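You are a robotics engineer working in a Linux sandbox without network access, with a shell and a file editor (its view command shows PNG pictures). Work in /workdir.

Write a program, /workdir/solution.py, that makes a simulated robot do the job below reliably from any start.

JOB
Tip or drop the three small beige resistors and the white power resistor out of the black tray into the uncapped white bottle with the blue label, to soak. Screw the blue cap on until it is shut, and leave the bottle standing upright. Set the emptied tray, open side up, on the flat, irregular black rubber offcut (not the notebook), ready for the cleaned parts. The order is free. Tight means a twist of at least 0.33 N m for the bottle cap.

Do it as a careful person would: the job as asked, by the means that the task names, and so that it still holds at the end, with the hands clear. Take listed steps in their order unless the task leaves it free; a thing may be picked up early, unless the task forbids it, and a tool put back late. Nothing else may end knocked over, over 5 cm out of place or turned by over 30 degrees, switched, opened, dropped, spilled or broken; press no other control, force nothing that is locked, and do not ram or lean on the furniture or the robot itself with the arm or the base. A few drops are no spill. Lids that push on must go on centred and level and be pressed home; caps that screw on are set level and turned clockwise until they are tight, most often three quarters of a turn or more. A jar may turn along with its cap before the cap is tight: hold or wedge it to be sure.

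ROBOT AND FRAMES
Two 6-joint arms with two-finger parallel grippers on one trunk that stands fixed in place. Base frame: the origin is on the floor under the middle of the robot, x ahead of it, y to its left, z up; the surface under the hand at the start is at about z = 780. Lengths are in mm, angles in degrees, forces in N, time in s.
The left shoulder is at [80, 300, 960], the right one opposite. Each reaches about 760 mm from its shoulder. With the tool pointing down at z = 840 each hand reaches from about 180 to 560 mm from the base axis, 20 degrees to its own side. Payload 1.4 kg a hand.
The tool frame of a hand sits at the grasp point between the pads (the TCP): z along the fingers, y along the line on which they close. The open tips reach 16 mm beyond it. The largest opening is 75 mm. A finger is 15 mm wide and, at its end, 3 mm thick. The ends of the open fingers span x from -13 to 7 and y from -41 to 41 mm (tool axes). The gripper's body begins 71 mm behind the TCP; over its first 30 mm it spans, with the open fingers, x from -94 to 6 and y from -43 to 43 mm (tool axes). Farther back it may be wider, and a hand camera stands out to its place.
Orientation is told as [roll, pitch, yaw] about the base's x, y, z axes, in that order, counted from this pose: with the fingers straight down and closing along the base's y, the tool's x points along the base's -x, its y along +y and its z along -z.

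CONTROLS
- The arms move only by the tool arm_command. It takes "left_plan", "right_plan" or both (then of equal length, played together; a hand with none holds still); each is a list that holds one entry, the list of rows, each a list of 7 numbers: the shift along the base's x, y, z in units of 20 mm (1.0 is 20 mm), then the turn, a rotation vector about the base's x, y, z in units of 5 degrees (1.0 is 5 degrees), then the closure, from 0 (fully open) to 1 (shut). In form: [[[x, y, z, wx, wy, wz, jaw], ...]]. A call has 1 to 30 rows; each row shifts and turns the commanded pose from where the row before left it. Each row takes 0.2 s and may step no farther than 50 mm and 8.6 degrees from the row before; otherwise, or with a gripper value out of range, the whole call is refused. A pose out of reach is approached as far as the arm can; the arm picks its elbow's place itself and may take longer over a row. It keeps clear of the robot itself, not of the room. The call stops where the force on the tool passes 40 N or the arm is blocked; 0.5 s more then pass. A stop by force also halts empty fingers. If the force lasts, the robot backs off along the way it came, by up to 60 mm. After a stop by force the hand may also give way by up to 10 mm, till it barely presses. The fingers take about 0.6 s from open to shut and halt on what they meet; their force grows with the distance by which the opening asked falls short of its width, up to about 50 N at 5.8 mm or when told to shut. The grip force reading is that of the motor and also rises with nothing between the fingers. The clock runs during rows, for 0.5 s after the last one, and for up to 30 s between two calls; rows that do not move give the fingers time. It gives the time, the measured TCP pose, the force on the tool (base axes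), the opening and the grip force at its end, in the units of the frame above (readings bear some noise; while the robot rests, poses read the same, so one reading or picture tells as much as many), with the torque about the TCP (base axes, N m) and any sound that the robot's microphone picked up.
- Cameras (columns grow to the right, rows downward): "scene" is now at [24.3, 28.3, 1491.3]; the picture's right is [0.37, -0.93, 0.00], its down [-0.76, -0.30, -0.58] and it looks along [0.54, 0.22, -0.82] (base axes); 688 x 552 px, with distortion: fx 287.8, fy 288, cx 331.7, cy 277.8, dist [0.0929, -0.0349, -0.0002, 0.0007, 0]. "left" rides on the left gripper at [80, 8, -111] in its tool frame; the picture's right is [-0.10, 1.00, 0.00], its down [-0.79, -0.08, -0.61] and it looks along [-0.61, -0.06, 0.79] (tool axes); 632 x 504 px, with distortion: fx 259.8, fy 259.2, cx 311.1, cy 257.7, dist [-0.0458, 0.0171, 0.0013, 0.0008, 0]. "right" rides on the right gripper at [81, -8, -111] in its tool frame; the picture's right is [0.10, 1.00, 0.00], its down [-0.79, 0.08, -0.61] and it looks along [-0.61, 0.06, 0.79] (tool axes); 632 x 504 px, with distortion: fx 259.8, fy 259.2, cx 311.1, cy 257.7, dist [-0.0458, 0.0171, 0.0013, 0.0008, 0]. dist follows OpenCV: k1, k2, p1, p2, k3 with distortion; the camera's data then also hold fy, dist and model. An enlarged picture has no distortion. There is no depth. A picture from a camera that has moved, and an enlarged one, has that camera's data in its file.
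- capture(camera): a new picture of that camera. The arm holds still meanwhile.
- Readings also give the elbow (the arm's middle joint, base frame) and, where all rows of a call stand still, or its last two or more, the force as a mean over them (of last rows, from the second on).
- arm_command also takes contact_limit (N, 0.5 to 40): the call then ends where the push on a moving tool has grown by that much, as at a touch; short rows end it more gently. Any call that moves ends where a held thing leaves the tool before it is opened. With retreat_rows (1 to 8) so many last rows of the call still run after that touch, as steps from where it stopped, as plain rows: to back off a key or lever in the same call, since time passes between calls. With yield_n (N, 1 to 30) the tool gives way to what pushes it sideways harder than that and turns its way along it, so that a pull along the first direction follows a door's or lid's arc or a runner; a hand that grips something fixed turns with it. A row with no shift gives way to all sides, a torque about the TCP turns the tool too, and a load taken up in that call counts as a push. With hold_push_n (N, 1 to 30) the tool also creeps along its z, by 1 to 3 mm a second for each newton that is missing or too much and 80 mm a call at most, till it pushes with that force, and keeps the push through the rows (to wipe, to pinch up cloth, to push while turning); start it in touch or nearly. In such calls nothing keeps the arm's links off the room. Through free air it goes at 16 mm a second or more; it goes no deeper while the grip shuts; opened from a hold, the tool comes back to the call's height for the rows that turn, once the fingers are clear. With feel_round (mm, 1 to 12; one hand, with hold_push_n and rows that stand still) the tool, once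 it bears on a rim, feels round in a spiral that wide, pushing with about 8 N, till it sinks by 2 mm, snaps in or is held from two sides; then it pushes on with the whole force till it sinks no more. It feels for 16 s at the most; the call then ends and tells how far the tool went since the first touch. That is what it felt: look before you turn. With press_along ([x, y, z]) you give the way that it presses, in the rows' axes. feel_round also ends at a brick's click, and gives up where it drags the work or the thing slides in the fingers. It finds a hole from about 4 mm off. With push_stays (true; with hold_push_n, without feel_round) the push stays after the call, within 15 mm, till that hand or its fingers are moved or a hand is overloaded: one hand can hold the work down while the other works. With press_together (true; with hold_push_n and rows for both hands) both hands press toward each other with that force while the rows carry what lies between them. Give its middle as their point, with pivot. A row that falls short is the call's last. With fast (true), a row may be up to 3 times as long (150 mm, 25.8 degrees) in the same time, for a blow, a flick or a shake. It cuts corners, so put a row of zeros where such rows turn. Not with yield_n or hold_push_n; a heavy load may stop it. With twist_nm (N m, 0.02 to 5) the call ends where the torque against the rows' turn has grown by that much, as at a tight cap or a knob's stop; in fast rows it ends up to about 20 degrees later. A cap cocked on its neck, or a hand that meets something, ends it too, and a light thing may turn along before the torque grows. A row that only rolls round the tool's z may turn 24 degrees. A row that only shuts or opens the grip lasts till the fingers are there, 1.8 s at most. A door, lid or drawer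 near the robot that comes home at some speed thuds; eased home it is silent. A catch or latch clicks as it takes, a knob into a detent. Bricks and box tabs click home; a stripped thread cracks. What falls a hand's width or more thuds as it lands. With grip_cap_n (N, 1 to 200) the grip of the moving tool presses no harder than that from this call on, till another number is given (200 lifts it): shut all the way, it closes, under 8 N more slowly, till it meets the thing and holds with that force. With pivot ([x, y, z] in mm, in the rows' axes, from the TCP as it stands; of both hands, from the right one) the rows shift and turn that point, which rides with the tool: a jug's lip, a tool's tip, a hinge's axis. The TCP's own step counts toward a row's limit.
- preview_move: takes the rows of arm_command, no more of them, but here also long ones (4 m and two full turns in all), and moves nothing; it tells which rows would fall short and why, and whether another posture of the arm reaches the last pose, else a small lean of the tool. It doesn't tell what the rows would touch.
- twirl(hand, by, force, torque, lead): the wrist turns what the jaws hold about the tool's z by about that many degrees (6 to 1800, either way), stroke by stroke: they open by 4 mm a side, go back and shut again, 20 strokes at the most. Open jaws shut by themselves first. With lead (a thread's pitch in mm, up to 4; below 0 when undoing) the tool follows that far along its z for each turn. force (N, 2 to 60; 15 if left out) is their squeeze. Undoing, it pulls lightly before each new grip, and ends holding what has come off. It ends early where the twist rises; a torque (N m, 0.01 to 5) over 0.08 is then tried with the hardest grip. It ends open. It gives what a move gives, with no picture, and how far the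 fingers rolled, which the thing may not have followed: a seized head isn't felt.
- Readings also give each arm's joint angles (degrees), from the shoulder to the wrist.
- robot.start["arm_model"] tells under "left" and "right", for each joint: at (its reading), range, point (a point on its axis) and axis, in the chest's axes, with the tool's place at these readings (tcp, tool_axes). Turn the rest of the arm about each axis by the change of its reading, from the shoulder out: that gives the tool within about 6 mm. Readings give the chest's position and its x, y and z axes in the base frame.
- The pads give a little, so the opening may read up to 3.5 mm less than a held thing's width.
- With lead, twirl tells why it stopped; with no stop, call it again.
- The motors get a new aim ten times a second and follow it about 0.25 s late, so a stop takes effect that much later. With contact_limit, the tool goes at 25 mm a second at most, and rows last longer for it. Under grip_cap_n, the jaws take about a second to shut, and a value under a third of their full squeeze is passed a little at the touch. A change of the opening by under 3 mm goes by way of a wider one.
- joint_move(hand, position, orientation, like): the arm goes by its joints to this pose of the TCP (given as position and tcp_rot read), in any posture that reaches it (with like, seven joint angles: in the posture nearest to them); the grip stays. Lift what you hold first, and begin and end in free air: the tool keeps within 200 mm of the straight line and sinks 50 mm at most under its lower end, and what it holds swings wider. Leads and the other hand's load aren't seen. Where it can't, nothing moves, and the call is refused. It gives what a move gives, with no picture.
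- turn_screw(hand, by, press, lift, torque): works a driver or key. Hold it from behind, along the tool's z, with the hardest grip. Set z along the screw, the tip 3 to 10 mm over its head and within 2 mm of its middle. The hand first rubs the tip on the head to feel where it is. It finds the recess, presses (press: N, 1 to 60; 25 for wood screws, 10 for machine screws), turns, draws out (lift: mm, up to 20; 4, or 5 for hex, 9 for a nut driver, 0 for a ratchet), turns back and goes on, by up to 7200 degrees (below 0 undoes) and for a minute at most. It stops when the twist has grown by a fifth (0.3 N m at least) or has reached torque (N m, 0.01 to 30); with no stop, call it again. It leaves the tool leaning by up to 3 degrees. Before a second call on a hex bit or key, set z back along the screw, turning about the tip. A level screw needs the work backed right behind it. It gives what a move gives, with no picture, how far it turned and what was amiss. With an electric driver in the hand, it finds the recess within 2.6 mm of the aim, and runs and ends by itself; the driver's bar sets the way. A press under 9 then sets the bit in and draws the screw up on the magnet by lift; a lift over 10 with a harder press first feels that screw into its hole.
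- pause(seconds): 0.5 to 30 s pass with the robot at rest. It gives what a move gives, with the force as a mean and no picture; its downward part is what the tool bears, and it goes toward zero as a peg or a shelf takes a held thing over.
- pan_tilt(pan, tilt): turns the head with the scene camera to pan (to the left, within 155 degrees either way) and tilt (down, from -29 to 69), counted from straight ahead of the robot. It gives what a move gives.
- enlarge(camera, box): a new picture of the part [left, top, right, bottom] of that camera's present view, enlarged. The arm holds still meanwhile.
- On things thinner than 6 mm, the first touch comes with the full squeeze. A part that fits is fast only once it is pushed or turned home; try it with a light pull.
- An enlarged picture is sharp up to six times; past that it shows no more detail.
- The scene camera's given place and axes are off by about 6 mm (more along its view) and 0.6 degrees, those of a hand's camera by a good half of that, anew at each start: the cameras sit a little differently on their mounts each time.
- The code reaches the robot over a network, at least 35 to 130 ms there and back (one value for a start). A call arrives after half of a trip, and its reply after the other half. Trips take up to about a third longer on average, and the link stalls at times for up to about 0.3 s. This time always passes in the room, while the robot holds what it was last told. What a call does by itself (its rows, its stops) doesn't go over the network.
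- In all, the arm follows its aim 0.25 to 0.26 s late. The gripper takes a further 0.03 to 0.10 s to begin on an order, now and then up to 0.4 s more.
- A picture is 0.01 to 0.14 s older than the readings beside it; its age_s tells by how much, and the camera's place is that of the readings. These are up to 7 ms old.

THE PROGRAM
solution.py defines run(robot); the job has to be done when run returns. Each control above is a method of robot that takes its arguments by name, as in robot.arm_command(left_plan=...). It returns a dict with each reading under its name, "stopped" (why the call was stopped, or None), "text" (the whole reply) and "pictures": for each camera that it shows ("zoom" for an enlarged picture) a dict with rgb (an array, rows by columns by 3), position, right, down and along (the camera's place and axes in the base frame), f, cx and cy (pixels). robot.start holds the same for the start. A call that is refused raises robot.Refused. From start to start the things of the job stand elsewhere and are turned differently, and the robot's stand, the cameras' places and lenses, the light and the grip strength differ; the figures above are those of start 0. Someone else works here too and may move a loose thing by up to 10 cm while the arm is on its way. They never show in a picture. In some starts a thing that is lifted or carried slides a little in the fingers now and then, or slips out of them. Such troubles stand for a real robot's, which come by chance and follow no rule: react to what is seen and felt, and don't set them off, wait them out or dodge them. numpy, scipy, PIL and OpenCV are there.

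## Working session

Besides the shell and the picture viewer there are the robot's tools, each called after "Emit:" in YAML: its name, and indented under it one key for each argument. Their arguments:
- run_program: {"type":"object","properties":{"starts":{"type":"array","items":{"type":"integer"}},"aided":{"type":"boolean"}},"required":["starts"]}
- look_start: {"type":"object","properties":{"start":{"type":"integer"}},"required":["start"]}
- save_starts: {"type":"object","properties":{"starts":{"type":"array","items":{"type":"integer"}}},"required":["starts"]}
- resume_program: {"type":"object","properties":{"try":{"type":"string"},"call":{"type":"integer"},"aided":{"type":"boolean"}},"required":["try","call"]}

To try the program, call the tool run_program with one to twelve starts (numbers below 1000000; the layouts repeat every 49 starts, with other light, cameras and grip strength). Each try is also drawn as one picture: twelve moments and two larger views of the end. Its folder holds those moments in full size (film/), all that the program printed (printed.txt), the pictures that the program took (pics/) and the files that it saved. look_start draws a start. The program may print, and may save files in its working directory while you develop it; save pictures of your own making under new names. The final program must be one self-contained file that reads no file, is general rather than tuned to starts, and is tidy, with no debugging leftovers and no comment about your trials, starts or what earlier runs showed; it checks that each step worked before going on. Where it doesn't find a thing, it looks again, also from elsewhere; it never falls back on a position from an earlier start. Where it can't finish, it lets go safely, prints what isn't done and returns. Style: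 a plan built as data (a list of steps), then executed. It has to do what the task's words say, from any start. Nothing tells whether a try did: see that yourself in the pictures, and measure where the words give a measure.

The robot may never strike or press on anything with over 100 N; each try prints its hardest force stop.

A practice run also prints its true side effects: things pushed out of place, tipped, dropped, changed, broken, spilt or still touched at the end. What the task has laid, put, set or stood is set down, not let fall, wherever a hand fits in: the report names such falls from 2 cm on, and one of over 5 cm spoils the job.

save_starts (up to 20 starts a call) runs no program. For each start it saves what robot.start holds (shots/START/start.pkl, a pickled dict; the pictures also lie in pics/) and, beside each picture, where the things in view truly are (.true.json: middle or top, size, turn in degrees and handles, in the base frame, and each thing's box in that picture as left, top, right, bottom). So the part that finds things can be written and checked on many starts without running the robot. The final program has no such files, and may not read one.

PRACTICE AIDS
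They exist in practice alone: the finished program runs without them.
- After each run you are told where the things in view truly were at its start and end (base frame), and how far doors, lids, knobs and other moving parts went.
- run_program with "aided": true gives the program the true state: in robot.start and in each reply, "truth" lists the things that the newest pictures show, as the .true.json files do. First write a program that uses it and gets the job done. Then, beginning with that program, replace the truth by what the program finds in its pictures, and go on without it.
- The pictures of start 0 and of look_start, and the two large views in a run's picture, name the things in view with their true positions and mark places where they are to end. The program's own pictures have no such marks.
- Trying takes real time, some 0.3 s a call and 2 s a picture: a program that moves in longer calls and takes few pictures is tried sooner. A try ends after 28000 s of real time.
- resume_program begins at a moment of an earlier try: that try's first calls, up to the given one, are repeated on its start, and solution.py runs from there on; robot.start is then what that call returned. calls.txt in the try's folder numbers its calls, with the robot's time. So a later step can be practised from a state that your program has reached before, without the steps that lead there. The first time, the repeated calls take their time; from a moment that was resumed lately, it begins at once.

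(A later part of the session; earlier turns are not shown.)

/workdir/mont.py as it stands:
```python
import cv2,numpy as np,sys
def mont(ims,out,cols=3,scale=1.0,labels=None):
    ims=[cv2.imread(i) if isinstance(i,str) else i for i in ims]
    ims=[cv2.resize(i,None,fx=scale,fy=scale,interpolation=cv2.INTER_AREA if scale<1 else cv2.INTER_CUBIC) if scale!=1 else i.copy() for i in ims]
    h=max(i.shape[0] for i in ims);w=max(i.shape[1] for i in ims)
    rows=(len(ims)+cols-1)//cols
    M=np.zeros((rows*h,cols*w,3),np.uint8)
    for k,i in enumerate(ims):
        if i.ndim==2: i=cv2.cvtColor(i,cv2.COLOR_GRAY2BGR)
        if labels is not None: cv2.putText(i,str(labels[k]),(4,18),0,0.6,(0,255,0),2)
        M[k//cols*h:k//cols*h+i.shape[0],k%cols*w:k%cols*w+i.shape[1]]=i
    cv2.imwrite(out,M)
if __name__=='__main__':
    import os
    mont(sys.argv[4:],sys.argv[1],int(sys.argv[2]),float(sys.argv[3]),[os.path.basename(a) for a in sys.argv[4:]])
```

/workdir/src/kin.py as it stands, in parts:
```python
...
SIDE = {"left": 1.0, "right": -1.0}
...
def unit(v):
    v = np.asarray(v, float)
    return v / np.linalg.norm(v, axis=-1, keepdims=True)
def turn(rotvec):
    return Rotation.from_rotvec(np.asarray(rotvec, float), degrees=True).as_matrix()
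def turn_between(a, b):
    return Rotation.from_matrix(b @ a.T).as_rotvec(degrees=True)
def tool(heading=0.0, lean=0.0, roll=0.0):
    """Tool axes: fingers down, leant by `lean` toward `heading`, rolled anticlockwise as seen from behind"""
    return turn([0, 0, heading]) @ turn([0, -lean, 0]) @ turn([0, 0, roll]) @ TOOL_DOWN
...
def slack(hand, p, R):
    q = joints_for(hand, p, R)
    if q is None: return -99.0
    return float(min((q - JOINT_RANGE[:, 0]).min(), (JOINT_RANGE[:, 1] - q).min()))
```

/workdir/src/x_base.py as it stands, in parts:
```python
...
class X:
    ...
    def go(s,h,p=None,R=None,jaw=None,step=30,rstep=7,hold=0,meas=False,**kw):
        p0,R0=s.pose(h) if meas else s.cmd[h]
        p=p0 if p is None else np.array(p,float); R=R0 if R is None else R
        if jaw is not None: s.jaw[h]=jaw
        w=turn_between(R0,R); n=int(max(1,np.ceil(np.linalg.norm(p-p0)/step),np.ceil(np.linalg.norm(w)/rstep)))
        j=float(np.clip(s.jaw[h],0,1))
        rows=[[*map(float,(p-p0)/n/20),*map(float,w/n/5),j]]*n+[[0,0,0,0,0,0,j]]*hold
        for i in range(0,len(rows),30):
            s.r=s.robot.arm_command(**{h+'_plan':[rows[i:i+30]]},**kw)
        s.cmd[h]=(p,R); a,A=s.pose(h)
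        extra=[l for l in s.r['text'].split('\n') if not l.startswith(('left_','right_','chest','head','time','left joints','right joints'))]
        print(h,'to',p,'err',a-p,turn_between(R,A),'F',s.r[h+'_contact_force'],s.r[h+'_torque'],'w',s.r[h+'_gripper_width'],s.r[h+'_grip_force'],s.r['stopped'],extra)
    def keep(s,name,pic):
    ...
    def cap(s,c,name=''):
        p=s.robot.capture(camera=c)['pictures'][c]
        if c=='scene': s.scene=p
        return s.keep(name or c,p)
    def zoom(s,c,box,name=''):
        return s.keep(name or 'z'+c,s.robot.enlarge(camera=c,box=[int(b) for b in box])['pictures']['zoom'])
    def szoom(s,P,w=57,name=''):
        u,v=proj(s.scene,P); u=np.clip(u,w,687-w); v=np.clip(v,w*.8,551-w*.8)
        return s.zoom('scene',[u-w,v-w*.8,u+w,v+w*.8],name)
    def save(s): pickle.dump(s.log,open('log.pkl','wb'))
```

Emit:
run_program:
  starts: [0]
  aided: true

```text
start 0: the program ran to its end; ended at 46 s after 46 calls; force stops 0; side effects: none; picture: runs/004_start0/film.png
truly, at the start (base frame, mm): small resistor middle [558.0, -128.0, 788.0], turned 69.0 degrees; alcohol bottle middle [513.0, 228.0, 852.0], turned -81.0 degrees; small resistor middle [535.0, -119.0, 788.0], turned 69.0 degrees; small resistor middle [488.0, -101.0, 788.0], turned 69.0 degrees; power resistor middle [511.0, -110.0, 789.0], turned 69.0 degrees; screw tray middle [516.0, -112.0, 788.0], turned 69.0 degrees; antistatic rubber offcut middle [455.0, 73.0, 781.0], turned -90.0 degrees; bottle cap middle [520.0, 160.0, 787.0], turned -90.0 degrees; empty antistatic bag middle [500.0, 59.0, 784.0], turned -52.0 degrees; marker pen middle [695.0, 205.0, 789.0], turned 28.0 degrees; nine volt battery middle [710.0, -135.0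, 804.0], turned -102.0 degrees; notebook middle [770.0, 395.0, 786.0], turned -77.0 degrees; glass fuse middle [680.0, -600.0, 783.0], turned -20.0 degrees; pliers middle [773.0, 113.0, 788.0], turned 18.0 degrees
truly, at the end (base frame, mm): small resistor middle [558.0, -128.0, 788.0], turned 69.0 degrees; alcohol bottle middle [513.0, 228.0, 852.0], turned -81.0 degrees; small resistor middle [535.0, -119.0, 788.0], turned 69.0 degrees; small resistor middle [488.0, -101.0, 788.0], turned 69.0 degrees; power resistor middle [511.0, -110.0, 789.0], turned 69.0 degrees; screw tray middle [516.0, -112.0, 788.0], turned 69.0 degrees; antistatic rubber offcut middle [455.0, 73.0, 781.0], turned -90.0 degrees; bottle cap middle [520.0, 160.0, 787.0], turned -90.0 degrees; empty antistatic bag middle [500.0, 59.0, 784.0], turned -52.0 degrees; marker pen middle [695.0, 205.0, 789.0], turned 28.0 degrees; pliers middle [773.0, 113.0, 788.0], turned 18.0 degrees; notebook middle [770.0, 395.0, 786.0], turned -77.0 degrees; cross screwdriver middle [780.0, -5.0, 795.0], turned -28.0 degrees; nine volt battery middle [710.0, -135.0, 804.0], turned -102.0 degrees
2, 0.02, 0.04] w 22.9 0.0 None []
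right to [ 480. -128.  840.] err [-0.9  0.3  0.5] [ 0.1  0.2 -0.1] F [3.2, 1.4, 1.4] [0.0, 0.06, -0.03] w 22.9 0.1 None []
right to [ 480. -130.  840.] err [-1.7  1.2 -1.2] [ 0.1  0.4 -0.2] F [3.5, 1.7, 0.9] [0.03, 0.04, -0.03] w 22.9 0.0 None []
right to [ 480. -125.  840.] err [-1.2 -1.1  1.4] [0.2 0.1 0. ] F [-6.5, -2.6, -1.0] [0.02, 0.02, 0.02] w 22.9 0.1 None []
right to [ 480. -130.  840.] err [0.4 2.2 1.2] [ 0.3 -0.1 -0.1] F [1.2, 0.9, 1.1] [-0.02, 0.02, 0.0] w 22.9 0.1 None []
right to [ 480. -130.  842.] err [-0.8  1.3 -1. ] [ 0.1  0.2 -0.2] F [0.8, 0.3, 0.4] [0.01, -0.02, -0.05] w 22.9 0.0 None []
right to [ 480. -130.  844.] err [-0.8  1.5 -2.7] [ 0.1  0.2 -0.2] F [2.8, 1.9, 0.3] [0.04, 0.0, -0.01] w 22.9 0.1 None []
right to [ 480. -130.  846.] err [-1.9  1.3 -2.4] [ 0.   0.4 -0.1] F [1.5, 0.9, -1.2] [0.04, -0.02, 0.01] w 22.9 0.0 None []
right to [ 480. -130.  844.] err [-1.3  0.9 -0.9] [ 0.1  0.4 -0.2] F [-6.3, -1.4, -0.7] [0.01, -0.03, -0.04] w 22.9 0.1 None []
right to [ 480. -130.  842.] err [-0.3  1.4  0.3] [ 0.2  0.1 -0.2] F [3.8, 1.8, 1.5] [0.05, 0.0, 0.0] w 22.9 0.0 None []
right to [ 480. -130.  840.] err [-0.8  1.7  0.4] [ 0.1  0.2 -0.2] F [3.5, 1.6, 0.6] [-0.02, 0.05, -0.04] w 22.9 0.0 None []
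right to [ 480. -130.  840.] err [-0.8  1.6  0.4] [ 0.1  0.2 -0.2] F [3.6, 1.9, 0.6] [0.02, 0.06, -0.04] w 22.9 0.1 None []
right to [ 480. -130.  840.] err [-0.8  1.6  0.4] [ 0.1  0.2 -0.2] F [3.3, 2.1, -0.1] [-0.02, 0.04, -0.01] w 22.9 0.2 None []
right to [ 490. -110.  830.] err [ 1.1 -0.5  3. ] [ 0.1 -0.4 -0.4] F [5.7, 3.0, 1.1] [0.04, 0.03, -0.07] w 22.9 0.1 None []
right to [ 450. -110.  950.] err [-0.2  0.7 -2.6] [-0.   0.7  0.2] F [5.2, 3.7, 1.0] [-0.04, 0.07, 0.07] w 75.0 0.0 None []
right to [450. 100. 960.] err [ 0.2 -3.2 -1.6] [-0.4  0.5 -0.7] F [-2.7, -3.2, 1.7] [-0.1, 0.09, -0.04] w 75.0 0.1 None []
right to [450. 100. 960.] err [ 1.3 -0.1  6.3] [0.7 0.1 0.1] F [1.4, -0.5, 2.2] [-0.08, 0.13, 0.02] w 75.0 0.1 None []
right to [450. 100. 960.] err [ 1.2 -0.1  6. ] [ 0.6 -0.1  0.2] F [0.6, 0.9, 0.8] [-0.01, 0.1, 0.0] w 0.0 36.7 None []
right to [450. 100. 960.] err [-2.8  0.3  3.1] [-0.1 -0.2 -0.2] F [-5.3, -3.3, 0.9] [0.0, -0.12, -0.01] w 74.5 0.0 None []
right to [ 350. -200.  980.] err [-2.9  1.7 -4.9] [ 0.4  0.7 -0.3] F [1.8, 1.2, -2.1] [0.08, -0.07, -0.05] w 74.5 0.0 None []
left to [510. 228. 970.] err [0.7 0.9 3. ] [-0.4 -0.7 -0.1] F [-12.5, 1.7, -5.0] [-0.02, -0.09, 0.01] w 75.0 0.2 None []
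```

```bash
cd /workdir; P=runs/004_start0/pics; ls $P/*.png runs/004_start0 | tr '\n' ' '; cat > lv.py <<'E'
import pickle,sys,glob,cv2
from mont import mont
def load(run): return pickle.load(open(glob.glob(f'/workdir/runs/{int(run):03d}_*/log.pkl')[0],'rb'))
if __name__=='__main__':
    L=load(sys.argv[1])
    if len(sys.argv)==2: print([(i,l['name']) for i,l in enumerate(L)])
    else:
        ks=[int(k) for k in sys.argv[4:]]
        mont([L[k]['pic']['rgb'][:,:,::-1].copy() for k in ks],'v/a.png',int(sys.argv[2]),float(sys.argv[3]),[f"{k} {L[k]['name']}" for k in ks])
E
python lv.py 4; python lv.py 4 3 1 4 5 7 8 10 15; cp v/a.png v/b.png; python lv.py 4 3 0.9 9 11 12 13 14 16
```

```text
runs/004_start0/pics/000_left.png runs/004_start0/pics/000_right.png runs/004_start0/pics/000_scene.png runs/004_start0/pics/004_scene.png runs/004_start0/pics/005_zoom.png runs/004_start0/pics/006_zoom.png runs/004_start0/pics/007_zoom.png runs/004_start0/pics/009_right.png runs/004_start0/pics/011_right.png runs/004_start0/pics/012_zoom.png runs/004_start0/pics/033_right.png runs/004_start0/pics/034_zoom.png runs/004_start0/pics/035_zoom.png runs/004_start0/pics/040_right.png runs/004_start0/pics/041_zoom.png runs/004_start0/pics/043_zoom.png runs/004_start0/pics/046_zoom.png runs/004_start0/pics/048_zoom.png runs/004_start0/pics/052_left.png runs/004_start0/pics/053_zoom.png  runs/004_start0: calls.txt film film.png log.pkl pics printed.txt solution.py [(0, 'scene'), (1, 'zscene'), (2, 'zscene'), (3, 'zscene'), (4, 'right'), (5, 'right'), (6, 'zscene'), (7, 'right'), (8, 'zright'), (9, 'zscene'), (10, 'right'), (11, 'zscene'), (12, 'zscene'), (13, 'zscene'), (14, 'zscene'), (15, 'left'), (16, 'zscene')]
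```

View /workdir/v/b.png

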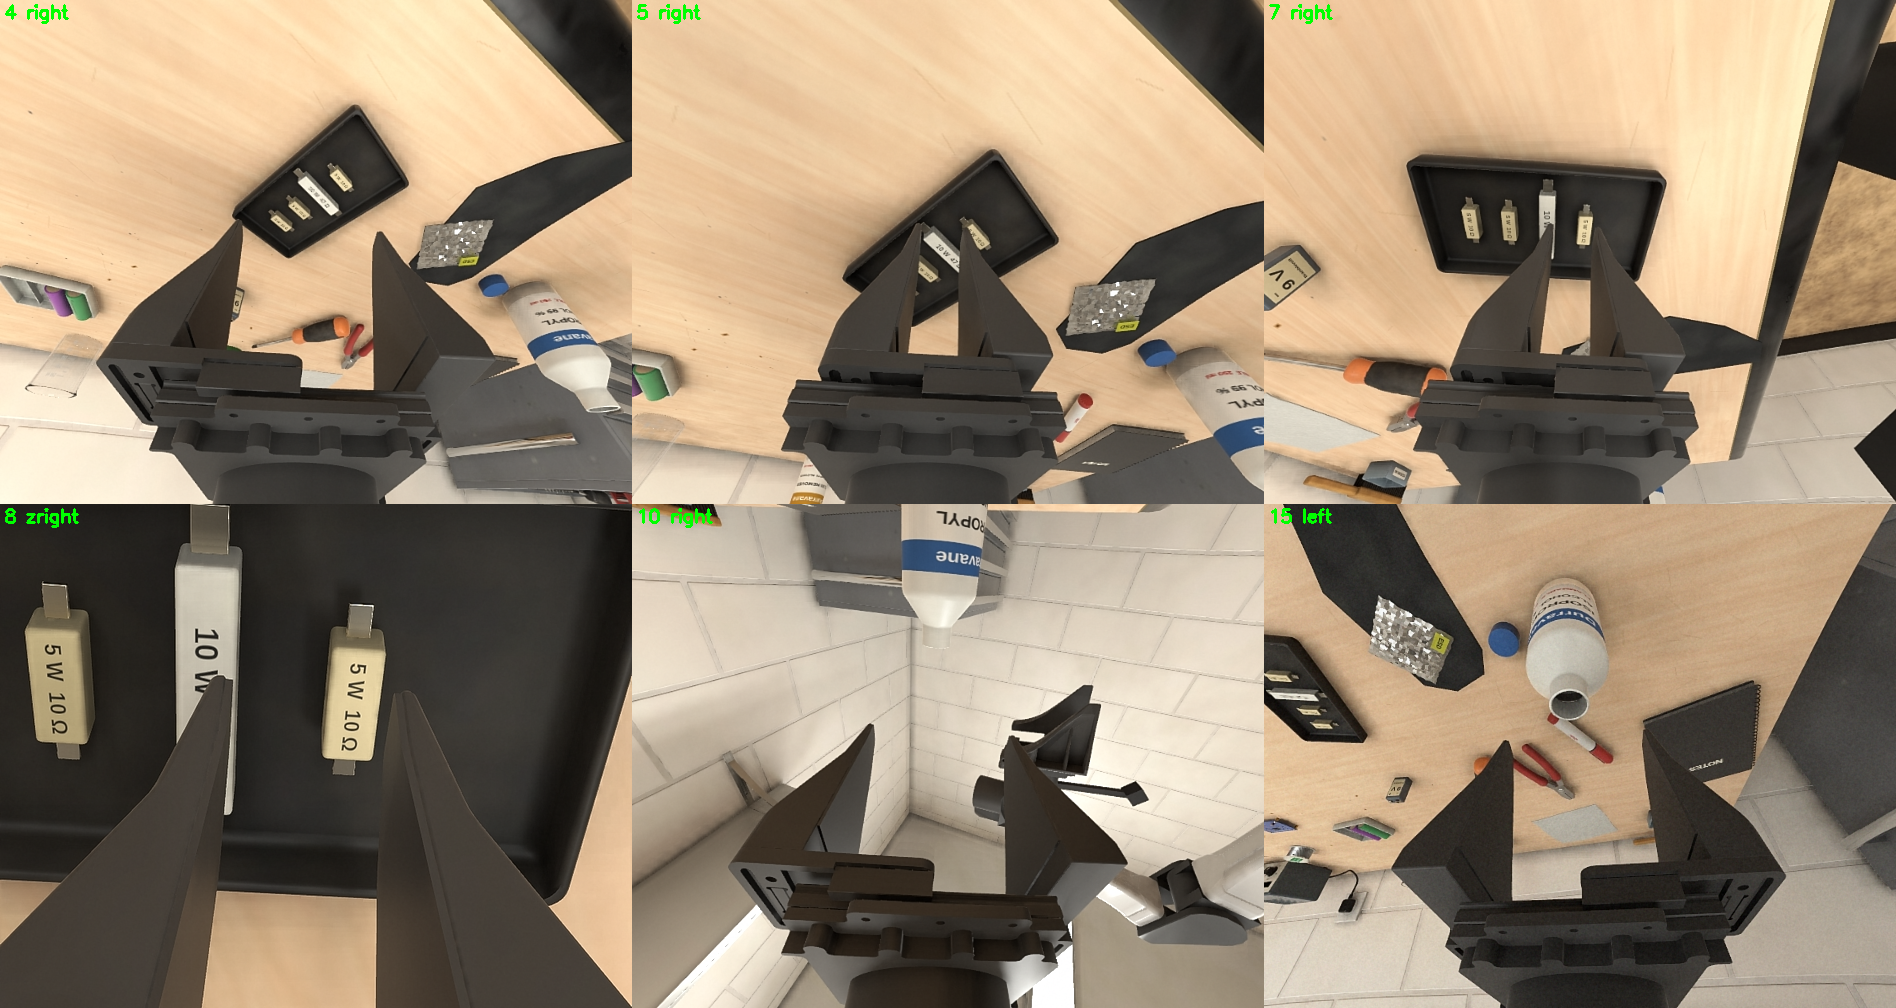

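View /workdir/v/a.png

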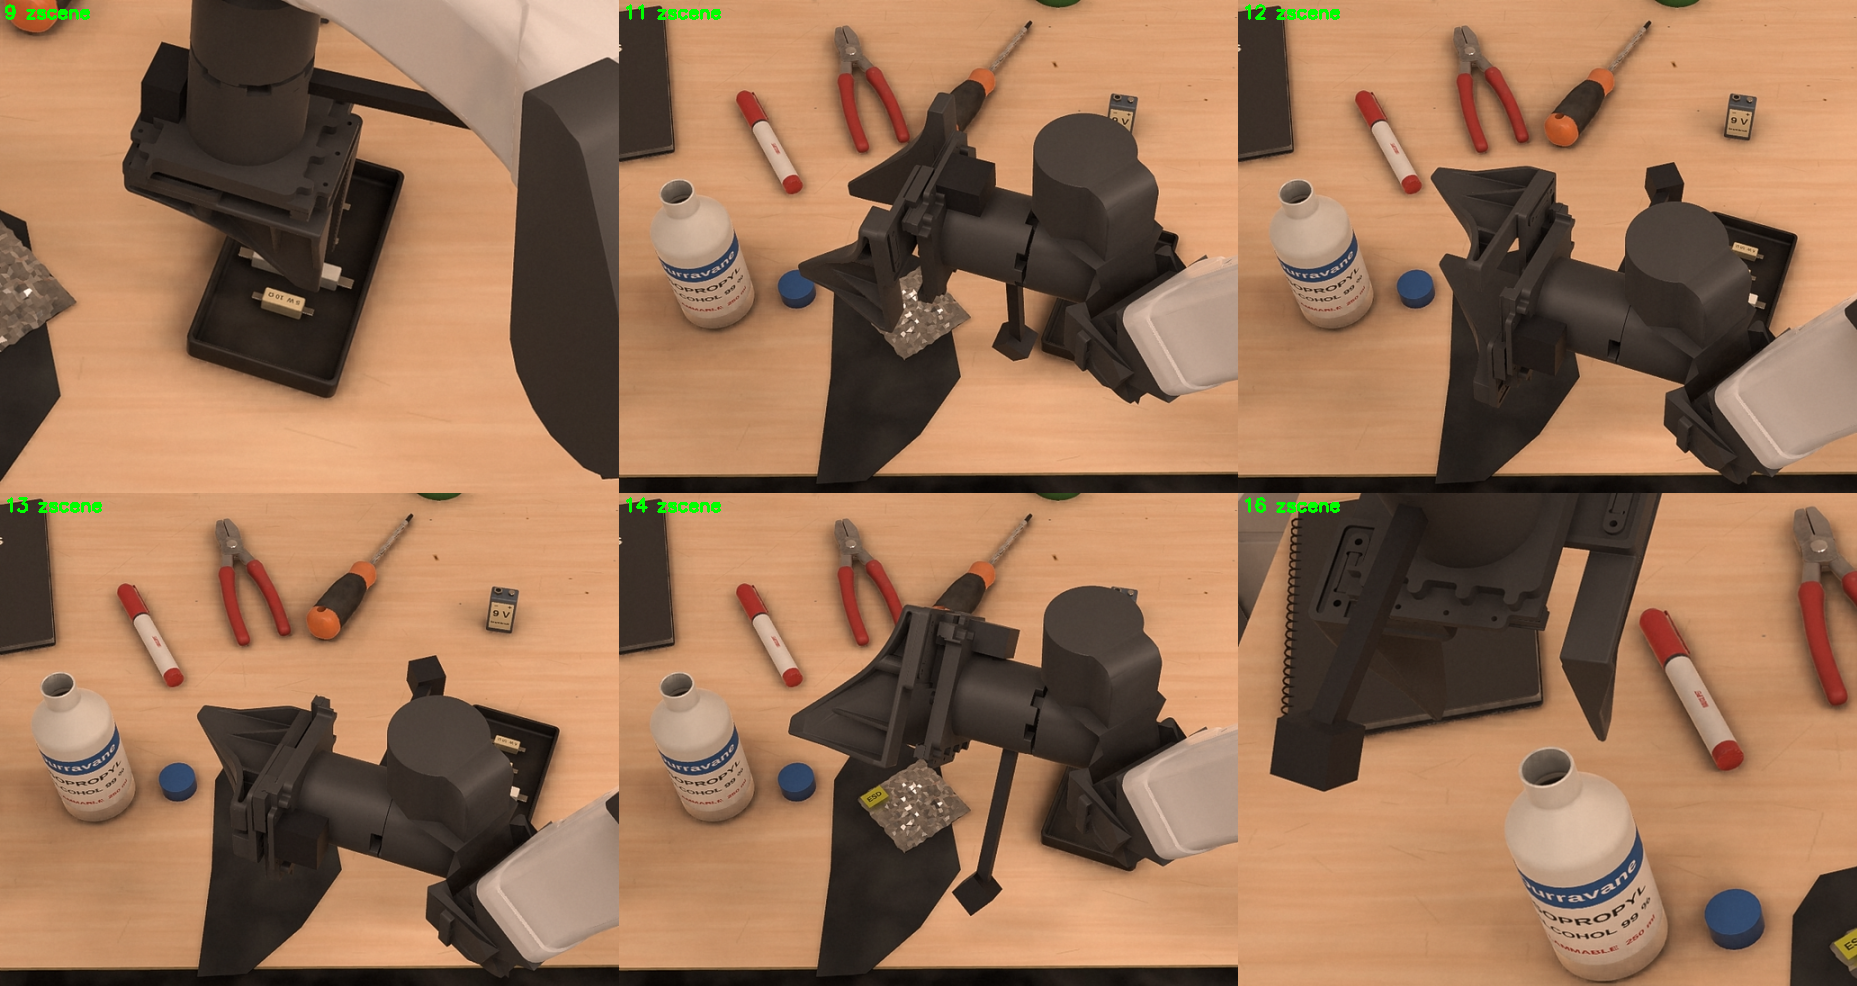

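```bash
cd /workdir; cat > src/cam.py <<'E'
class View:
    def __init__(self, pic):
        self.rgb = np.ascontiguousarray(pic["rgb"])
        self.place = np.array(pic["position"], float)
        self.axes = Rotation.from_matrix(np.array([pic["right"], pic["down"], pic["along"]], float).T).as_matrix()
        self.focal = np.array([pic["f"], pic.get("fy", pic["f"])], float)
        self.centre = np.array([pic["cx"], pic["cy"]], float)
        self.dist = np.array(pic.get("dist", np.zeros(5)), float)
    def project(self, points):
        c = (np.asarray(points, float) - self.place) @ self.axes
        depth = np.maximum(c[..., 2], 1.0)
        x, y = c[..., 0] / depth, c[..., 1] / depth
        k1, k2, p1, p2, k3 = self.dist
        r2 = np.minimum(x * x + y * y, 2.6)
        gain = 1 + r2 * (k1 + r2 * (k2 + r2 * k3))
        bent = np.stack([x * gain + 2 * p1 * x * y + p2 * (r2 + 2 * x * x),
                         y * gain + p1 * (r2 + 2 * y * y) + 2 * p2 * x * y], -1)
        return bent * self.focal + self.centre
    def rays(self, pixels):
        pixels = np.asarray(pixels, float)
        flat = ((pixels - self.centre) / self.focal).reshape(-1, 1, 2)
        xy = cv2.undistortPoints(flat, np.eye(3), self.dist).reshape(pixels.shape)
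        return unit(np.concatenate([xy, np.ones_like(xy[..., :1])], -1) @ self.axes.T)
    def on_level(self, pixels, z):
        d = self.rays(pixels)
        return self.place + d * ((z - self.place[2]) / d[..., 2:])
    def sample(self, points, image=None):
        uv = self.project(points).astype(np.float32)
        return cv2.remap(self.rgb if image is None else image, uv[..., 0], uv[..., 1], cv2.INTER_LINEAR)
E
cat > t2.py <<'E'
from lv import *
exec(open('src/kin.py').read());exec(open('src/cam.py').read())
L=load(4)
xs=np.arange(700,300,-0.8);ys=np.arange(200,-300,-0.8)
G=np.stack([*np.meshgrid(xs,ys,indexing='ij'),np.full((len(xs),len(ys)),780.)],-1)
ims=[]
for k in [3,4,7]:
    v=View(L[k]['pic']); im=v.sample(G); ims.append(im[:,:,::-1].copy())
for im in ims[:3]:
    g=np.log(im[:,:,1].astype(np.float32)+5); hp=cv2.GaussianBlur(g,(0,0),1)-cv2.GaussianBlur(g,(0,0),6)
    ims.append(np.clip(128+hp*3000,0,255).astype(np.uint8))
mont(ims,'v/a.png',3)
E
python t2.py
```

```text
(no output)
```

View /workdir/v/a.png

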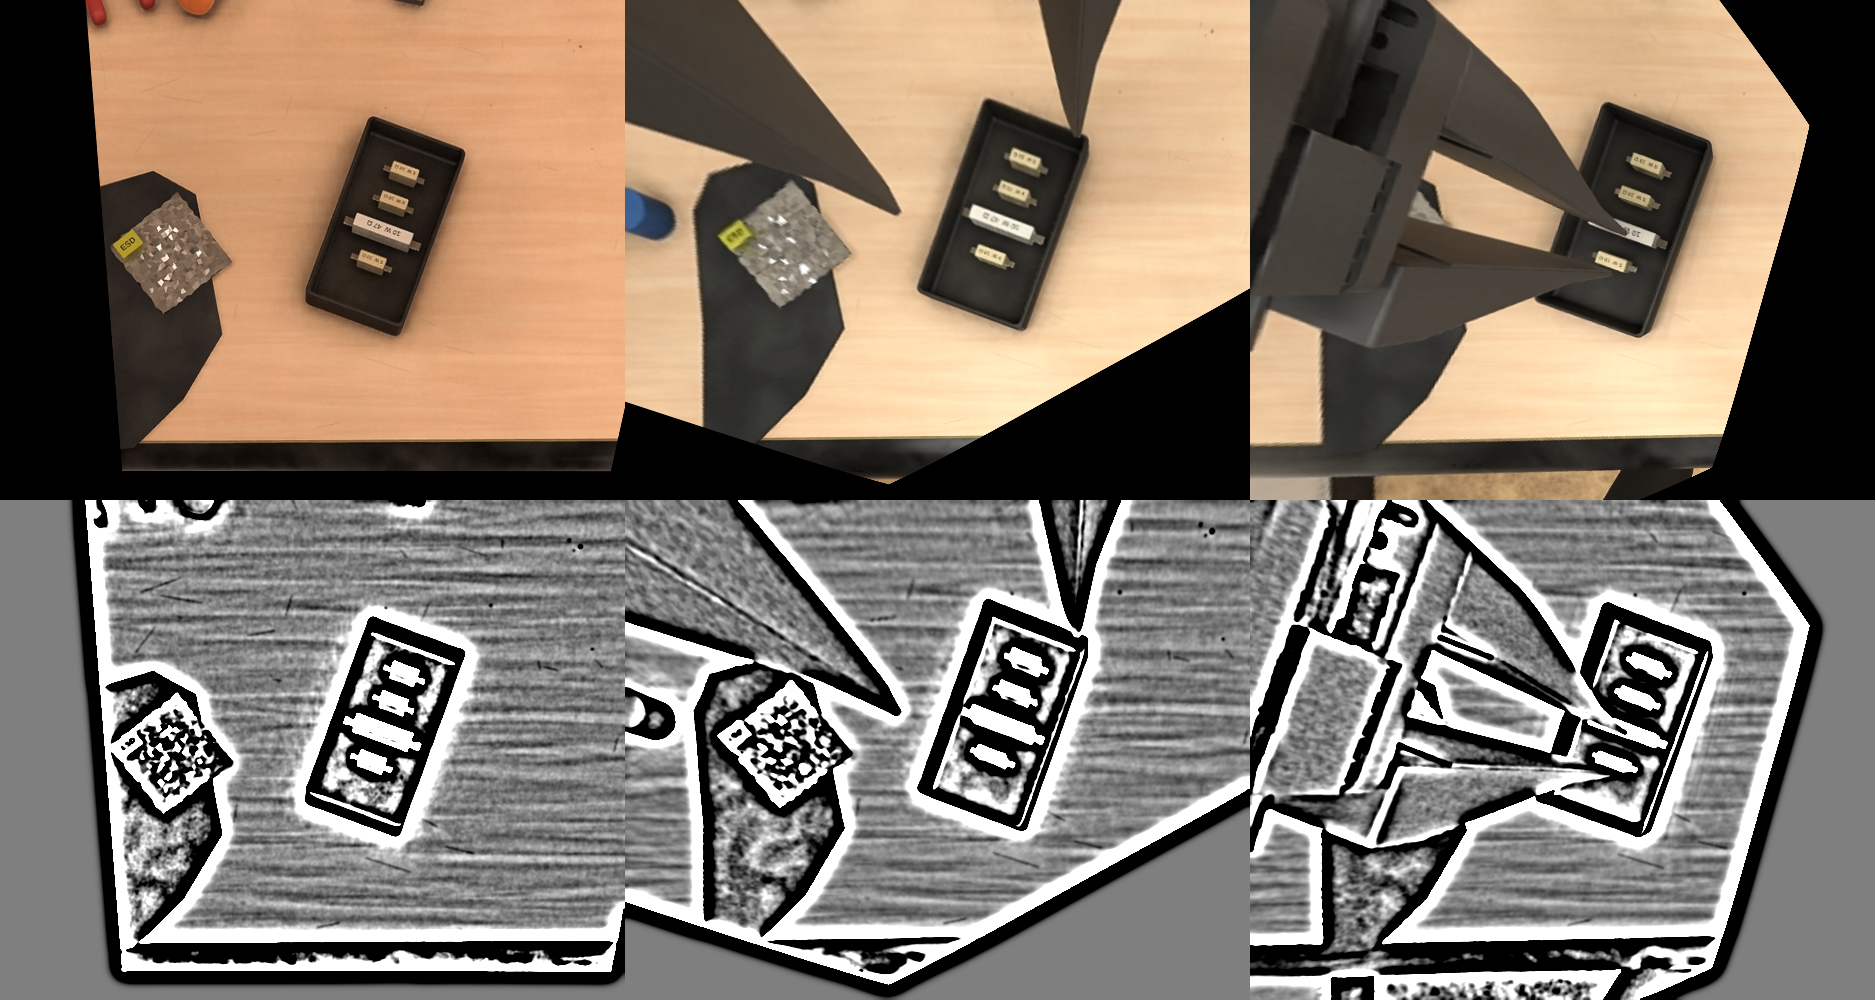

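```bash
cd /workdir; sed -i "s/^        print(h,'to'/        say(h,'to'/" src/x_base.py; cat >> src/x_base.py <<'E'
def say(*a):
    with open('say.txt','a') as f: print(*a,file=f)
E
cat > src/x3.py <<'E'
def run(robot):
    x=X(robot); rng=np.random.default_rng(1)
    robot.pan_tilt(pan=0,tilt=55)
    for h in SIDE:
        x.go(h,x.cmd[h][0]+[0,0,85])
        x.go(h,[260,SIDE[h]*560,1000],tool(SIDE[h]*52,15))
    x.cap('scene')
    for px in [430,660]:
        for py in [-330,0,330]: x.szoom([px,py,780],72,'map')
    for h in SIDE:
        n=0
        while n<14:
            p=np.array([rng.uniform(400,620),SIDE[h]*rng.uniform(-100,350),rng.uniform(850,1000)])
            if h=='left' or p[1]>-50: p[2]=rng.uniform(975,1010)
            az=np.degrees(np.arctan2(p[1]-300*SIDE[h],p[0]-60))
            lean=rng.choice([0,10,25,50]); R=tool(az+rng.uniform(-20,20),lean,rng.uniform(-80,80) if lean<30 else 0)
            if slack(h,p,R)<8: continue
            p0,R0=x.cmd[h]; w=turn_between(R0,R)
            if min(slack(h,p0+(p-p0)*t,turn(w*t)@R0) for t in np.linspace(0,1,10))<3: continue
            n+=1; x.go(h,p,R,hold=1); x.cap(h)
            if n==1: x.zoom(h,[211,150,411,310],'tips'+h)
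        x.go(h,[380,SIDE[h]*330,1000],tool(0,20)); x.go(h,[260,SIDE[h]*560,1000],tool(SIDE[h]*52,15))
    x.save()
E
cat src/kin.py src/x_base.py src/x3.py > solution.py
```

```text
(no output)
```

Emit:
run_program:
  starts: [4,5,6]
  aided: true

```text
start 4: the program ran to its end; ended at 103 s after 74 calls; force stops 0; side effects: none; picture: runs/005_start4/film.png
truly, at the start (base frame, mm): small resistor middle [507.0, -113.0, 788.0], turned -144.0 degrees; alcohol bottle middle [431.0, 299.0, 852.0], turned 26.0 degrees; small resistor middle [522.0, -133.0, 788.0], turned -144.0 degrees; small resistor middle [552.0, -173.0, 788.0], turned -144.0 degrees; power resistor middle [537.0, -153.0, 789.0], turned -144.0 degrees; screw tray middle [534.0, -149.0, 788.0], turned -144.0 degrees; antistatic rubber offcut middle [455.0, 91.0, 781.0], turned -90.0 degrees; bottle cap middle [520.0, 260.0, 787.0], turned -90.0 degrees; empty antistatic bag middle [500.0, 77.0, 784.0], turned -52.0 degrees; blackened fuse middle [670.0, -400.0, 783.0], turned 10.0 degrees; marker pen middle [695.0, 223.0, 789.0], turned 28.0 degrees; nine volt battery middle [710.0, -117.0, 804.0], turned -102.0 degrees; notebook middle [770.0, 413.0, 786.0], turned -77.0 degrees; circuit board middle [770.0, -440.0, 787.0], turned -96.0 degrees; pliers middle [773.0, 131.0, 788.0], turned 18.0 degrees; black test probe middle [530.0, -694.0, 790.0], turned -87.0 degrees
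truly, at the end (base frame, mm): small resistor middle [507.0, -113.0, 788.0], turned -144.0 degrees; alcohol bottle middle [431.0, 299.0, 852.0], turned 26.0 degrees; small resistor middle [522.0, -133.0, 788.0], turned -144.0 degrees; small resistor middle [552.0, -173.0, 788.0], turned -144.0 degrees; power resistor middle [537.0, -153.0, 789.0], turned -144.0 degrees; screw tray middle [534.0, -149.0, 788.0], turned -144.0 degrees; antistatic rubber offcut middle [455.0, 91.0, 781.0], turned -90.0 degrees; black test probe middle [530.0, -694.0, 790.0], turned -87.0 degrees; red test probe middle [530.0, -721.0, 790.0], turned -87.0 degrees; bottle cap middle [520.0, 260.0, 787.0], turned -90.0 degrees

start 5: the program ran to its end; ended at 108 s after 74 calls; force stops 0; side effects: none; picture: runs/005_start5/film.png
truly, at the start (base frame, mm): small resistor middle [547.0, -151.0, 788.0], turned 114.0 degrees; alcohol bottle middle [470.0, 182.0, 852.0], turned 115.0 degrees; small resistor middle [524.0, -162.0, 788.0], turned 114.0 degrees; small resistor middle [479.0, -182.0, 788.0], turned 114.0 degrees; power resistor middle [501.0, -172.0, 789.0], turned 114.0 degrees; screw tray middle [506.0, -170.0, 788.0], turned 114.0 degrees; antistatic rubber offcut middle [462.0, -12.0, 781.0], turned -90.0 degrees; bottle cap middle [570.0, 210.0, 787.0], turned -90.0 degrees; empty antistatic bag middle [507.0, -26.0, 784.0], turned -52.0 degrees; nine volt battery middle [717.0, -220.0, 804.0], turned -102.0 degrees; marker pen middle [702.0, 120.0, 789.0], turned 28.0 degrees; notebook middle [777.0, 310.0, 786.0], turned -77.0 degrees; cross screwdriver middle [787.0, -90.0, 795.0], turned -28.0 degrees
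truly, at the end (base frame, mm): small resistor middle [547.0, -151.0, 788.0], turned 114.0 degrees; alcohol bottle middle [470.0, 182.0, 852.0], turned 115.0 degrees; small resistor middle [524.0, -162.0, 788.0], turned 114.0 degrees; small resistor middle [479.0, -182.0, 788.0], turned 114.0 degrees; power resistor middle [501.0, -172.0, 789.0], turned 114.0 degrees; screw tray middle [506.0, -170.0, 788.0], turned 114.0 degrees; antistatic rubber offcut middle [462.0, -12.0, 781.0], turned -90.0 degrees; black test probe middle [580.0, -744.0, 790.0], turned -87.0 degrees; red test probe middle [580.0, -771.0, 790.0], turned -87.0 degrees

start 6: the program ran to its end; ended at 105 s after 74 calls; force stops 0; side effects: none; picture: runs/005_start6/film.png
truly, at the start (base frame, mm): small resistor middle [520.0, -132.0, 788.0], turned 178.0 degrees; alcohol bottle middle [276.0, 206.0, 852.0], turned -143.0 degrees; small resistor middle [519.0, -157.0, 788.0], turned 178.0 degrees; small resistor middle [517.0, -207.0, 788.0], turned 178.0 degrees; power resistor middle [518.0, -182.0, 789.0], turned 178.0 degrees; screw tray middle [518.0, -177.0, 788.0], turned 178.0 degrees; antistatic rubber offcut middle [355.0, 15.0, 781.0], turned -90.0 degrees; bottle cap middle [420.0, 110.0, 787.0], turned -90.0 degrees; nine volt battery middle [610.0, -193.0, 804.0], turned -102.0 degrees; marker pen middle [595.0, 147.0, 789.0], turned 28.0 degrees; notebook middle [670.0, 337.0, 786.0], turned -77.0 degrees; empty antistatic bag middle [400.0, 1.0, 784.0], turned -52.0 degrees; blackened fuse middle [570.0, -550.0, 783.0], turned 10.0 degrees; lithium cell middle [747.0, -383.0, 794.0], turned -86.0 degrees; cross screwdriver middle [680.0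, -63.0, 795.0], turned -28.0 degrees; lithium cell middle [749.0, -408.0, 794.0], turned -86.0 degrees
truly, at the end (base frame, mm): small resistor middle [520.0, -132.0, 788.0], turned 178.0 degrees; alcohol bottle middle [276.0, 206.0, 852.0], turned -143.0 degrees; small resistor middle [519.0, -157.0, 788.0], turned 178.0 degrees; small resistor middle [517.0, -207.0, 788.0], turned 178.0 degrees; power resistor middle [518.0, -182.0, 789.0], turned 178.0 degrees; screw tray middle [518.0, -177.0, 788.0], turned 178.0 degrees; antistatic rubber offcut middle [355.0, 15.0, 781.0], turned -90.0 degrees; blackened fuse middle [570.0, -550.0, 783.0], turned 10.0 degrees; black test probe middle [430.0, -844.0, 790.0], turned -87.0 degrees; red test probe middle [430.0, -871.0, 790.0], turned -87.0 degrees
truly, parts that move: spray button slides from 0 (shut) to 6 (open) mm: -0 at the start, -0 to -0 on the way, -0 at the end
```

```bash
cd /workdir; cat > lv.py <<'E'
import pickle,sys,glob,cv2
from mont import mont
def rundir(run):
    a=str(run).split('.'); return glob.glob(f'/workdir/runs/{int(a[0]):03d}_'+(f'start{a[1]}' if len(a)>1 else '*'))[0]
def load(run): return pickle.load(open(rundir(run)+'/log.pkl','rb'))
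if __name__=='__main__':
    L=load(sys.argv[1])
    if len(sys.argv)==2: print([(i,l['name']) for i,l in enumerate(L)])
    else:
        ks=[int(k) for k in sys.argv[4:]]
        mont([L[k]['pic']['rgb'][:,:,::-1].copy() for k in ks],'v/a.png',int(sys.argv[2]),float(sys.argv[3]),[f"{k} {L[k]['name']}" for k in ks])
E
cat >> src/cam.py <<'E'
    def sees(self, points, border=2):
        uv = self.project(points)
        size = np.array(self.rgb.shape[1::-1])
        ahead = (np.asarray(points) - self.place) @ self.axes[:, 2] > 20
        return ahead & (uv >= border).all(-1) & (uv <= size - 1 - border).all(-1)
    def moved(self, shift, rotvec):
        other = copy.copy(self)
        other.place, other.axes = self.place + shift, turn(rotvec) @ self.axes
        return other
import copy
E
cat > src/bench.py <<'E'
BENCH_Z = 780.0
def blur(image, sigma):
    return cv2.GaussianBlur(image.astype(np.float32), (0, 0), sigma)
def disc(radius):
    return cv2.getStructuringElement(cv2.MORPH_ELLIPSE, (2 * radius + 1,) * 2)
def wood_mask(rgb, valid):
    log = np.log(blur(rgb, 1.0) + 4)
    tone = np.stack([log[..., 1], log[..., 0] - log[..., 1], log[..., 1] - log[..., 2]], -1)
    likely = valid & (rgb[..., 0] > 120) & (tone[..., 1] + tone[..., 2] > 0.1)
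    if likely.sum() < 500:
        return np.zeros_like(valid)
    off = tone - np.median(tone[likely], 0)
    return valid & (off[..., 0] > -0.45) & (abs(off[..., 1]) < 0.13) & (abs(off[..., 2]) < 0.11)
def grain_of(rgb, wood, fine=1.0):
    inner = cv2.erode(wood.astype(np.uint8), disc(3)).astype(np.float32)
    log = np.log(rgb[..., 1:].sum(-1, dtype=np.float32) + 8) * inner
    def mean(image, sigma):
        return blur(image, sigma) / (blur(inner, sigma) + 1e-4)
    detail = (mean(log, fine) - mean(log, 4.0)) * inner
    detail = (detail - mean(detail, 4.0)) * inner
    spread = mean(abs(detail), 12.0) + 1e-3
    return np.clip(detail / spread, -3, 3) * inner, inner
def level_grid(low, shape, z, step=1.0):
    x, y = np.meshgrid(low[0] + step * np.arange(shape[0]), low[1] + step * np.arange(shape[1]), indexing="ij")
    return np.stack([x, y, np.full_like(x, z, dtype=float)], -1)
def slide_jacobian(view, points):
    d = points - view.place
    motion = np.concatenate([np.broadcast_to(np.eye(3), (len(d), 3, 3)),
                             np.radians(np.cross(np.eye(3), d[:, None])).transpose(0, 2, 1)], 2)
    return motion[:, :2] - (d[:, :2] / d[:, 2:])[..., None] * motion[:, 2:]
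class Bench:
    LOW, SHAPE = np.array([50, -750]), (850, 1400)
    def __init__(self, views):
        grid = level_grid(self.LOW, self.SHAPE, BENCH_Z)
        self.rgb = np.zeros((*self.SHAPE, 3), np.uint8)
        self.seen = np.zeros(self.SHAPE, bool)
        self.wood = np.zeros(self.SHAPE, bool)
        total, count = np.zeros(self.SHAPE, np.float32), np.zeros(self.SHAPE, np.float32)
        for view in views:
            rgb, valid = view.sample(grid), view.sees(grid)
            wood = wood_mask(rgb, valid)
            grain, inner = grain_of(rgb, wood)
            self.rgb[valid], self.wood[valid] = rgb[valid], wood[valid]
            self.seen |= valid
            total += grain
            count += inner
        self.grain, self.known = total / np.maximum(count, 1), np.minimum(count, 1)
    def window(self, image, low, shape):
        at = low - self.LOW
        return cv2.warpAffine(image, np.float32([[1, 0, -at[1]], [0, 1, -at[0]]]), (shape[1], shape[0]))
    def seen_from(self, view, grid):
        d = grid - view.place
        far = np.linalg.norm(d, axis=-1)
        valid = view.sees(grid) & (far < 520) & (-d[..., 2] > 0.33 * far)
        rgb = view.sample(grid, cv2.GaussianBlur(view.rgb, (0, 0), 0.6))
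        return grain_of(rgb, wood_mask(rgb, valid), 0.8)
    def rough_fix(self, view, low, grid, reach):
        half = 24
        grain, inner = self.seen_from(view, grid)
        wide = np.array(grid.shape[:2]) + 2 * reach
        known = self.window(self.grain, low - reach, wide)
        spots, scores = [], []
        for i in range(half, grid.shape[0] - half, 30):
            for j in range(half, grid.shape[1] - half, 30):
                patch = np.s_[i - half:i + half, j - half:j + half]
                if inner[patch].mean() > 0.5:
                    around = known[i - half:i + half + 2 * reach, j - half:j + half + 2 * reach]
                    score = cv2.matchTemplate(around, grain[patch], cv2.TM_CCORR) / (grain[patch] ** 2).sum().clip(500)
                    if score.max() > 0.25:
                        spots.append(grid[i, j])
                        scores.append(score)
        if len(spots) < 6:
            return None, 0.0
        peaks = np.array([np.unravel_index(s.argmax(), s.shape) for s in scores]) - reach
        jac = slide_jacobian(view, np.array(spots))
        prior = np.diag([1 / 8.0 ** 2] * 3 + [1 / 2.0 ** 2] * 3)
        picks = np.random.default_rng(0).integers(len(spots), size=(1500, 4))
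        a, b = jac[picks].reshape(-1, 8, 6), peaks[picks].reshape(-1, 8, 1)
        guesses = np.linalg.solve(a.transpose(0, 2, 1) @ a + prior, a.transpose(0, 2, 1) @ b)[..., 0]
        at = np.clip(np.rint(np.einsum("nij,gj->gni", jac, guesses)).astype(int) + reach, 0, 2 * reach)
        lenient = np.array([cv2.dilate(s, disc(1)) for s in scores]).clip(0) ** 2
        support = lenient[np.arange(len(spots)), at[..., 0], at[..., 1]].sum(1)
        best = guesses[support.argmax()]
        return view.moved(best[:3], best[3:]), support.max()
    def fine_fix(self, view, low, grid):
        known, has = (self.window(m, low, grid.shape[:2]) for m in (self.grain, self.known))
        layers = np.dstack([known, *np.gradient(known), has])
        for _ in range(3):
            grain, inner = self.seen_from(view, grid)
            inner[1::2] = inner[:, 1::2] = 0
            at = np.argwhere(inner * has > 0)
            if len(at) < 1500:
                return None, 0.0, None
            at = at[::len(at) // 15000 + 1]
            seen = grain[at[:, 0], at[:, 1]]
            jac, change = slide_jacobian(view, grid[at[:, 0], at[:, 1]]), np.zeros(6)
            for _ in range(8):
                to = (at + jac @ change).astype(np.float32)[None]
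                got = cv2.remap(layers, to[..., 1], to[..., 0], cv2.INTER_LINEAR)[0]
                slope = np.einsum("ni,nij->nj", got[:, 1:3], jac) * (got[:, 3:] > 0.99)
                normal = slope.T @ slope + np.eye(6)
                change += 1.4 * np.linalg.solve(normal, slope.T @ (seen - got[:, 0]))
            view = view.moved(change[:3], change[3:])
            if abs(jac @ change).max() < 1.5:
                break
        return view, float(np.corrcoef(seen, got[:, 0])[0, 1]), np.linalg.inv(normal)
    def fix(self, view, reach=45):
        ahead = view.axes @ unit([0, -0.35, 1])
        middle = view.place + ahead * min(300, (BENCH_Z - view.place[2]) / min(ahead[2], -0.1))
        low = np.rint(middle[:2]).astype(int) - 230
        grid = level_grid(low, (460, 460), BENCH_Z)
        for swing in (0, 3.5, -3.5, 7, -7):
            rough, support = self.rough_fix(view.moved(np.zeros(3), [0, 0, swing]), low, grid, reach)
            if rough is not None:
                fine, match, cov = self.fine_fix(rough, low, grid)
                if match > 0.45:
                    return fine, match, cov, swing
        return None, 0, None, None
E
cat > t3.py <<'E'
from lv import *
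import time
for f in ['kin','cam','bench']: exec(open(f'src/{f}.py').read())
np.set_printoptions(precision=1,suppress=True,linewidth=180)
ims=[];D=[]
for run in ['5.4','5.5','5.6']:
    L=load(run); t=time.time(); B=Bench([View(l['pic']) for l in L if l['name']=='map']); print(run,time.time()-t)
    ims+=[B.rgb[::-1,::-1,::-1].copy(),np.clip(128+40*B.grain[::-1,::-1],0,255).astype(np.uint8)]
    for l in L:
        h=l['name']
        if h in SIDE:
            v=View(l['pic']); t=time.time(); f,m,cov,sw=B.fix(v)
            if f is None: print(h,'fail',v.place); continue
            p=np.array(l['r'][h+'_position']); dR=f.axes@v.axes.T; pt=f.place+dR@(p-v.place)
            if run=='5.4': print(h,np.array(l['r'][h+'_joint angles']).round(),'tcp',pt-p,'rot',turn_between(v.axes,f.axes),round(m,2),sw,round(time.time()-t,1))
            D.append((run,h,l['r'],pt-p,turn_between(v.axes,f.axes),m))
pickle.dump(D,open('fixes.pkl','wb'))
mont(ims[:4],'v/a.png',2,0.6)
E
python t3.py
```

```text
5.4 2.82643723487854
left [14. 51.  0. 32. 71. 91. -5.] tcp [-4.3 -3.6 -8.9] rot [1.3 0.6 0.8] 0.58 0 0.3
left [ 22. -10.   0. 122.  20. 104.  12.] tcp [-2.7 -1.5 -6.5] rot [0.8 0.7 0.8] 0.58 0 0.2
left [ 31.  40.   0.  57.  35. 107.  15.] tcp [-2.9 -4.4 -8.1] rot [1.3 0.6 1.1] 0.51 0 0.2
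left [ 28.  -1.   0. 116.  16.  94.   4.] tcp [-3.7 -5.3 -8.7] rot [1.1 0.4 0.8] 0.57 0 0.2
left [ 20.  18.   0.  78.  74.  92. -30.] tcp [-6.2 -3.4 -8.1] rot [1.3 0.  0.2] 0.61 0 0.2
left [ 33.  40.   0.  63.  29. 101.  10.] tcp [-2.6 -4.1 -9.1] rot [1.3 0.6 1. ] 0.49 0 0.3
left [ 37.  17.   0.  86.  52.  90. -78.] tcp [-4.6 -2.2 -9.9] rot [ 1.2 -0.3  0.7] 0.64 0 0.2
left [-13.  -6.   0. 121.  18.  73. -16.] tcp [-2.7 -5.9 -7.8] rot [0.3 0.9 0.8] 0.54 0 0.2
left [ 29.  18.   0.  95.  17.  78. -10.] tcp [-4.  -5.2 -9.2] rot [1.3 0.4 1.2] 0.57 0 0.3
left [34. 48.  0. 34. 73. 98. 37.] tcp [-3.3 -2.6 -9.2] rot [1.5 0.5 0.6] 0.6 0 0.2
left [12. 42.  0. 49. 65. 83. 61.] tcp [ -4.5  -5.  -10. ] rot [1.  1.2 0.1] 0.58 0 0.3
left [24. 31.  0. 75. 24. 86. -3.] tcp [ -3.3  -4.9 -10.2] rot [1.3 0.7 1.2] 0.53 0 0.3
left [43. 41.  0. 53. 36. 99.  7.] tcp [-3.3 -5.5 -9.8] rot [1.5 0.3 1. ] 0.57 0 0.3
left [-2. 13.  0. 86. 56. 86. 32.] tcp [-4.2 -3.8 -7.9] rot [0.7 1.1 0.3] 0.65 0 0.2
right [ 24.  13.   0. 110.  33.  88.  54.] tcp [-10.6  -7.9   3.6] rot [ 1.4  1.8 -1.4] 0.75 0 0.2
right [ 26.  17.   0. 105.  34.  90. -57.] tcp [-13.   -7.7  -0.5] rot [ 1.5  1.6 -1.3] 0.78 0 0.2
right [ 12.  26.   0. 104.   0.  79. -10.] tcp [-14.9  -5.    0.8] rot [ 1.9  1.8 -0.2] 0.74 0 0.2
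right [ 46.  11.   0. 102.  19. 103.  11.] tcp [-12.   -8.   -3.4] rot [ 0.3  2.  -0.3] 0.72 0 0.3
right [ 48.  26.   0.  74.  56.  93. -66.] tcp [-10.5  -9.8  -3.4] rot [ 0.3  2.1 -1.3] 0.8 0 0.2
right [-2. 54.  0. 35. 67. 80. 54.] tcp [-10.1  -5.3   4.5] rot [ 2.6  1.4 -1. ] 0.75 0 0.3
right [ 31.  15.   0. 129. -14.  86.  -3.] tcp [-13.  -10.5  -0.7] rot [ 1.1  2.  -0.3] 0.82 0 0.2
right [ 33.  13.   0. 102.  14.  84.  -4.] tcp [-12.6  -8.9  -1.2] rot [ 0.6  2.1 -0.6] 0.71 0 0.3
right [ 12.  18.   0. 111.  41.  94. -50.] tcp [-12.4  -3.2   2.7] rot [ 2.2  0.9 -1.6] 0.82 0 0.2
right [ -4. -12.   0. 135.   8.  95.   4.] tcp [-12.9  -0.6   0.8] rot [2.9 0.6 0.1] 0.65 0 0.3
right [36. 48.  0. 46. 35. 88. -1.] tcp [-10.6 -11.   -3.5] rot [ 0.6  2.3 -0.4] 0.67 0 0.3
right [ 16.  22.   0. 106.   5.  73. -15.] tcp [-14.2  -6.7  -0. ] rot [ 1.6  2.  -0.3] 0.71 0 0.3
right [ 4. 28.  0. 98. 28. 92. -5.] tcp [-12.1  -2.4   2.7] rot [ 2.5  1.  -1. ] 0.73 0 0.3
right [40. 29.  0. 62. 64. 98. 38.] tcp [-9.8 -6.8  1.5] rot [ 0.6  2.2 -1.4] 0.77 0 0.2
5.5 2.2982542514801025
5.6 2.5824224948883057
left fail [ 457.6  216.2 1041.6]
left fail [ 449.    57.9 1008.7]
left fail [ 309.8  176.  1000.9]
left fail [436.9  46.8 990.7]
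left fail [309.1 381.2 996.8]
left fail [392.2 136.6 991. ]
left fail [452.7 135.7 994.3]
right fail [ 438.8 -239.1  904.2]
right fail [ 278.7 -317.   955.7]
```

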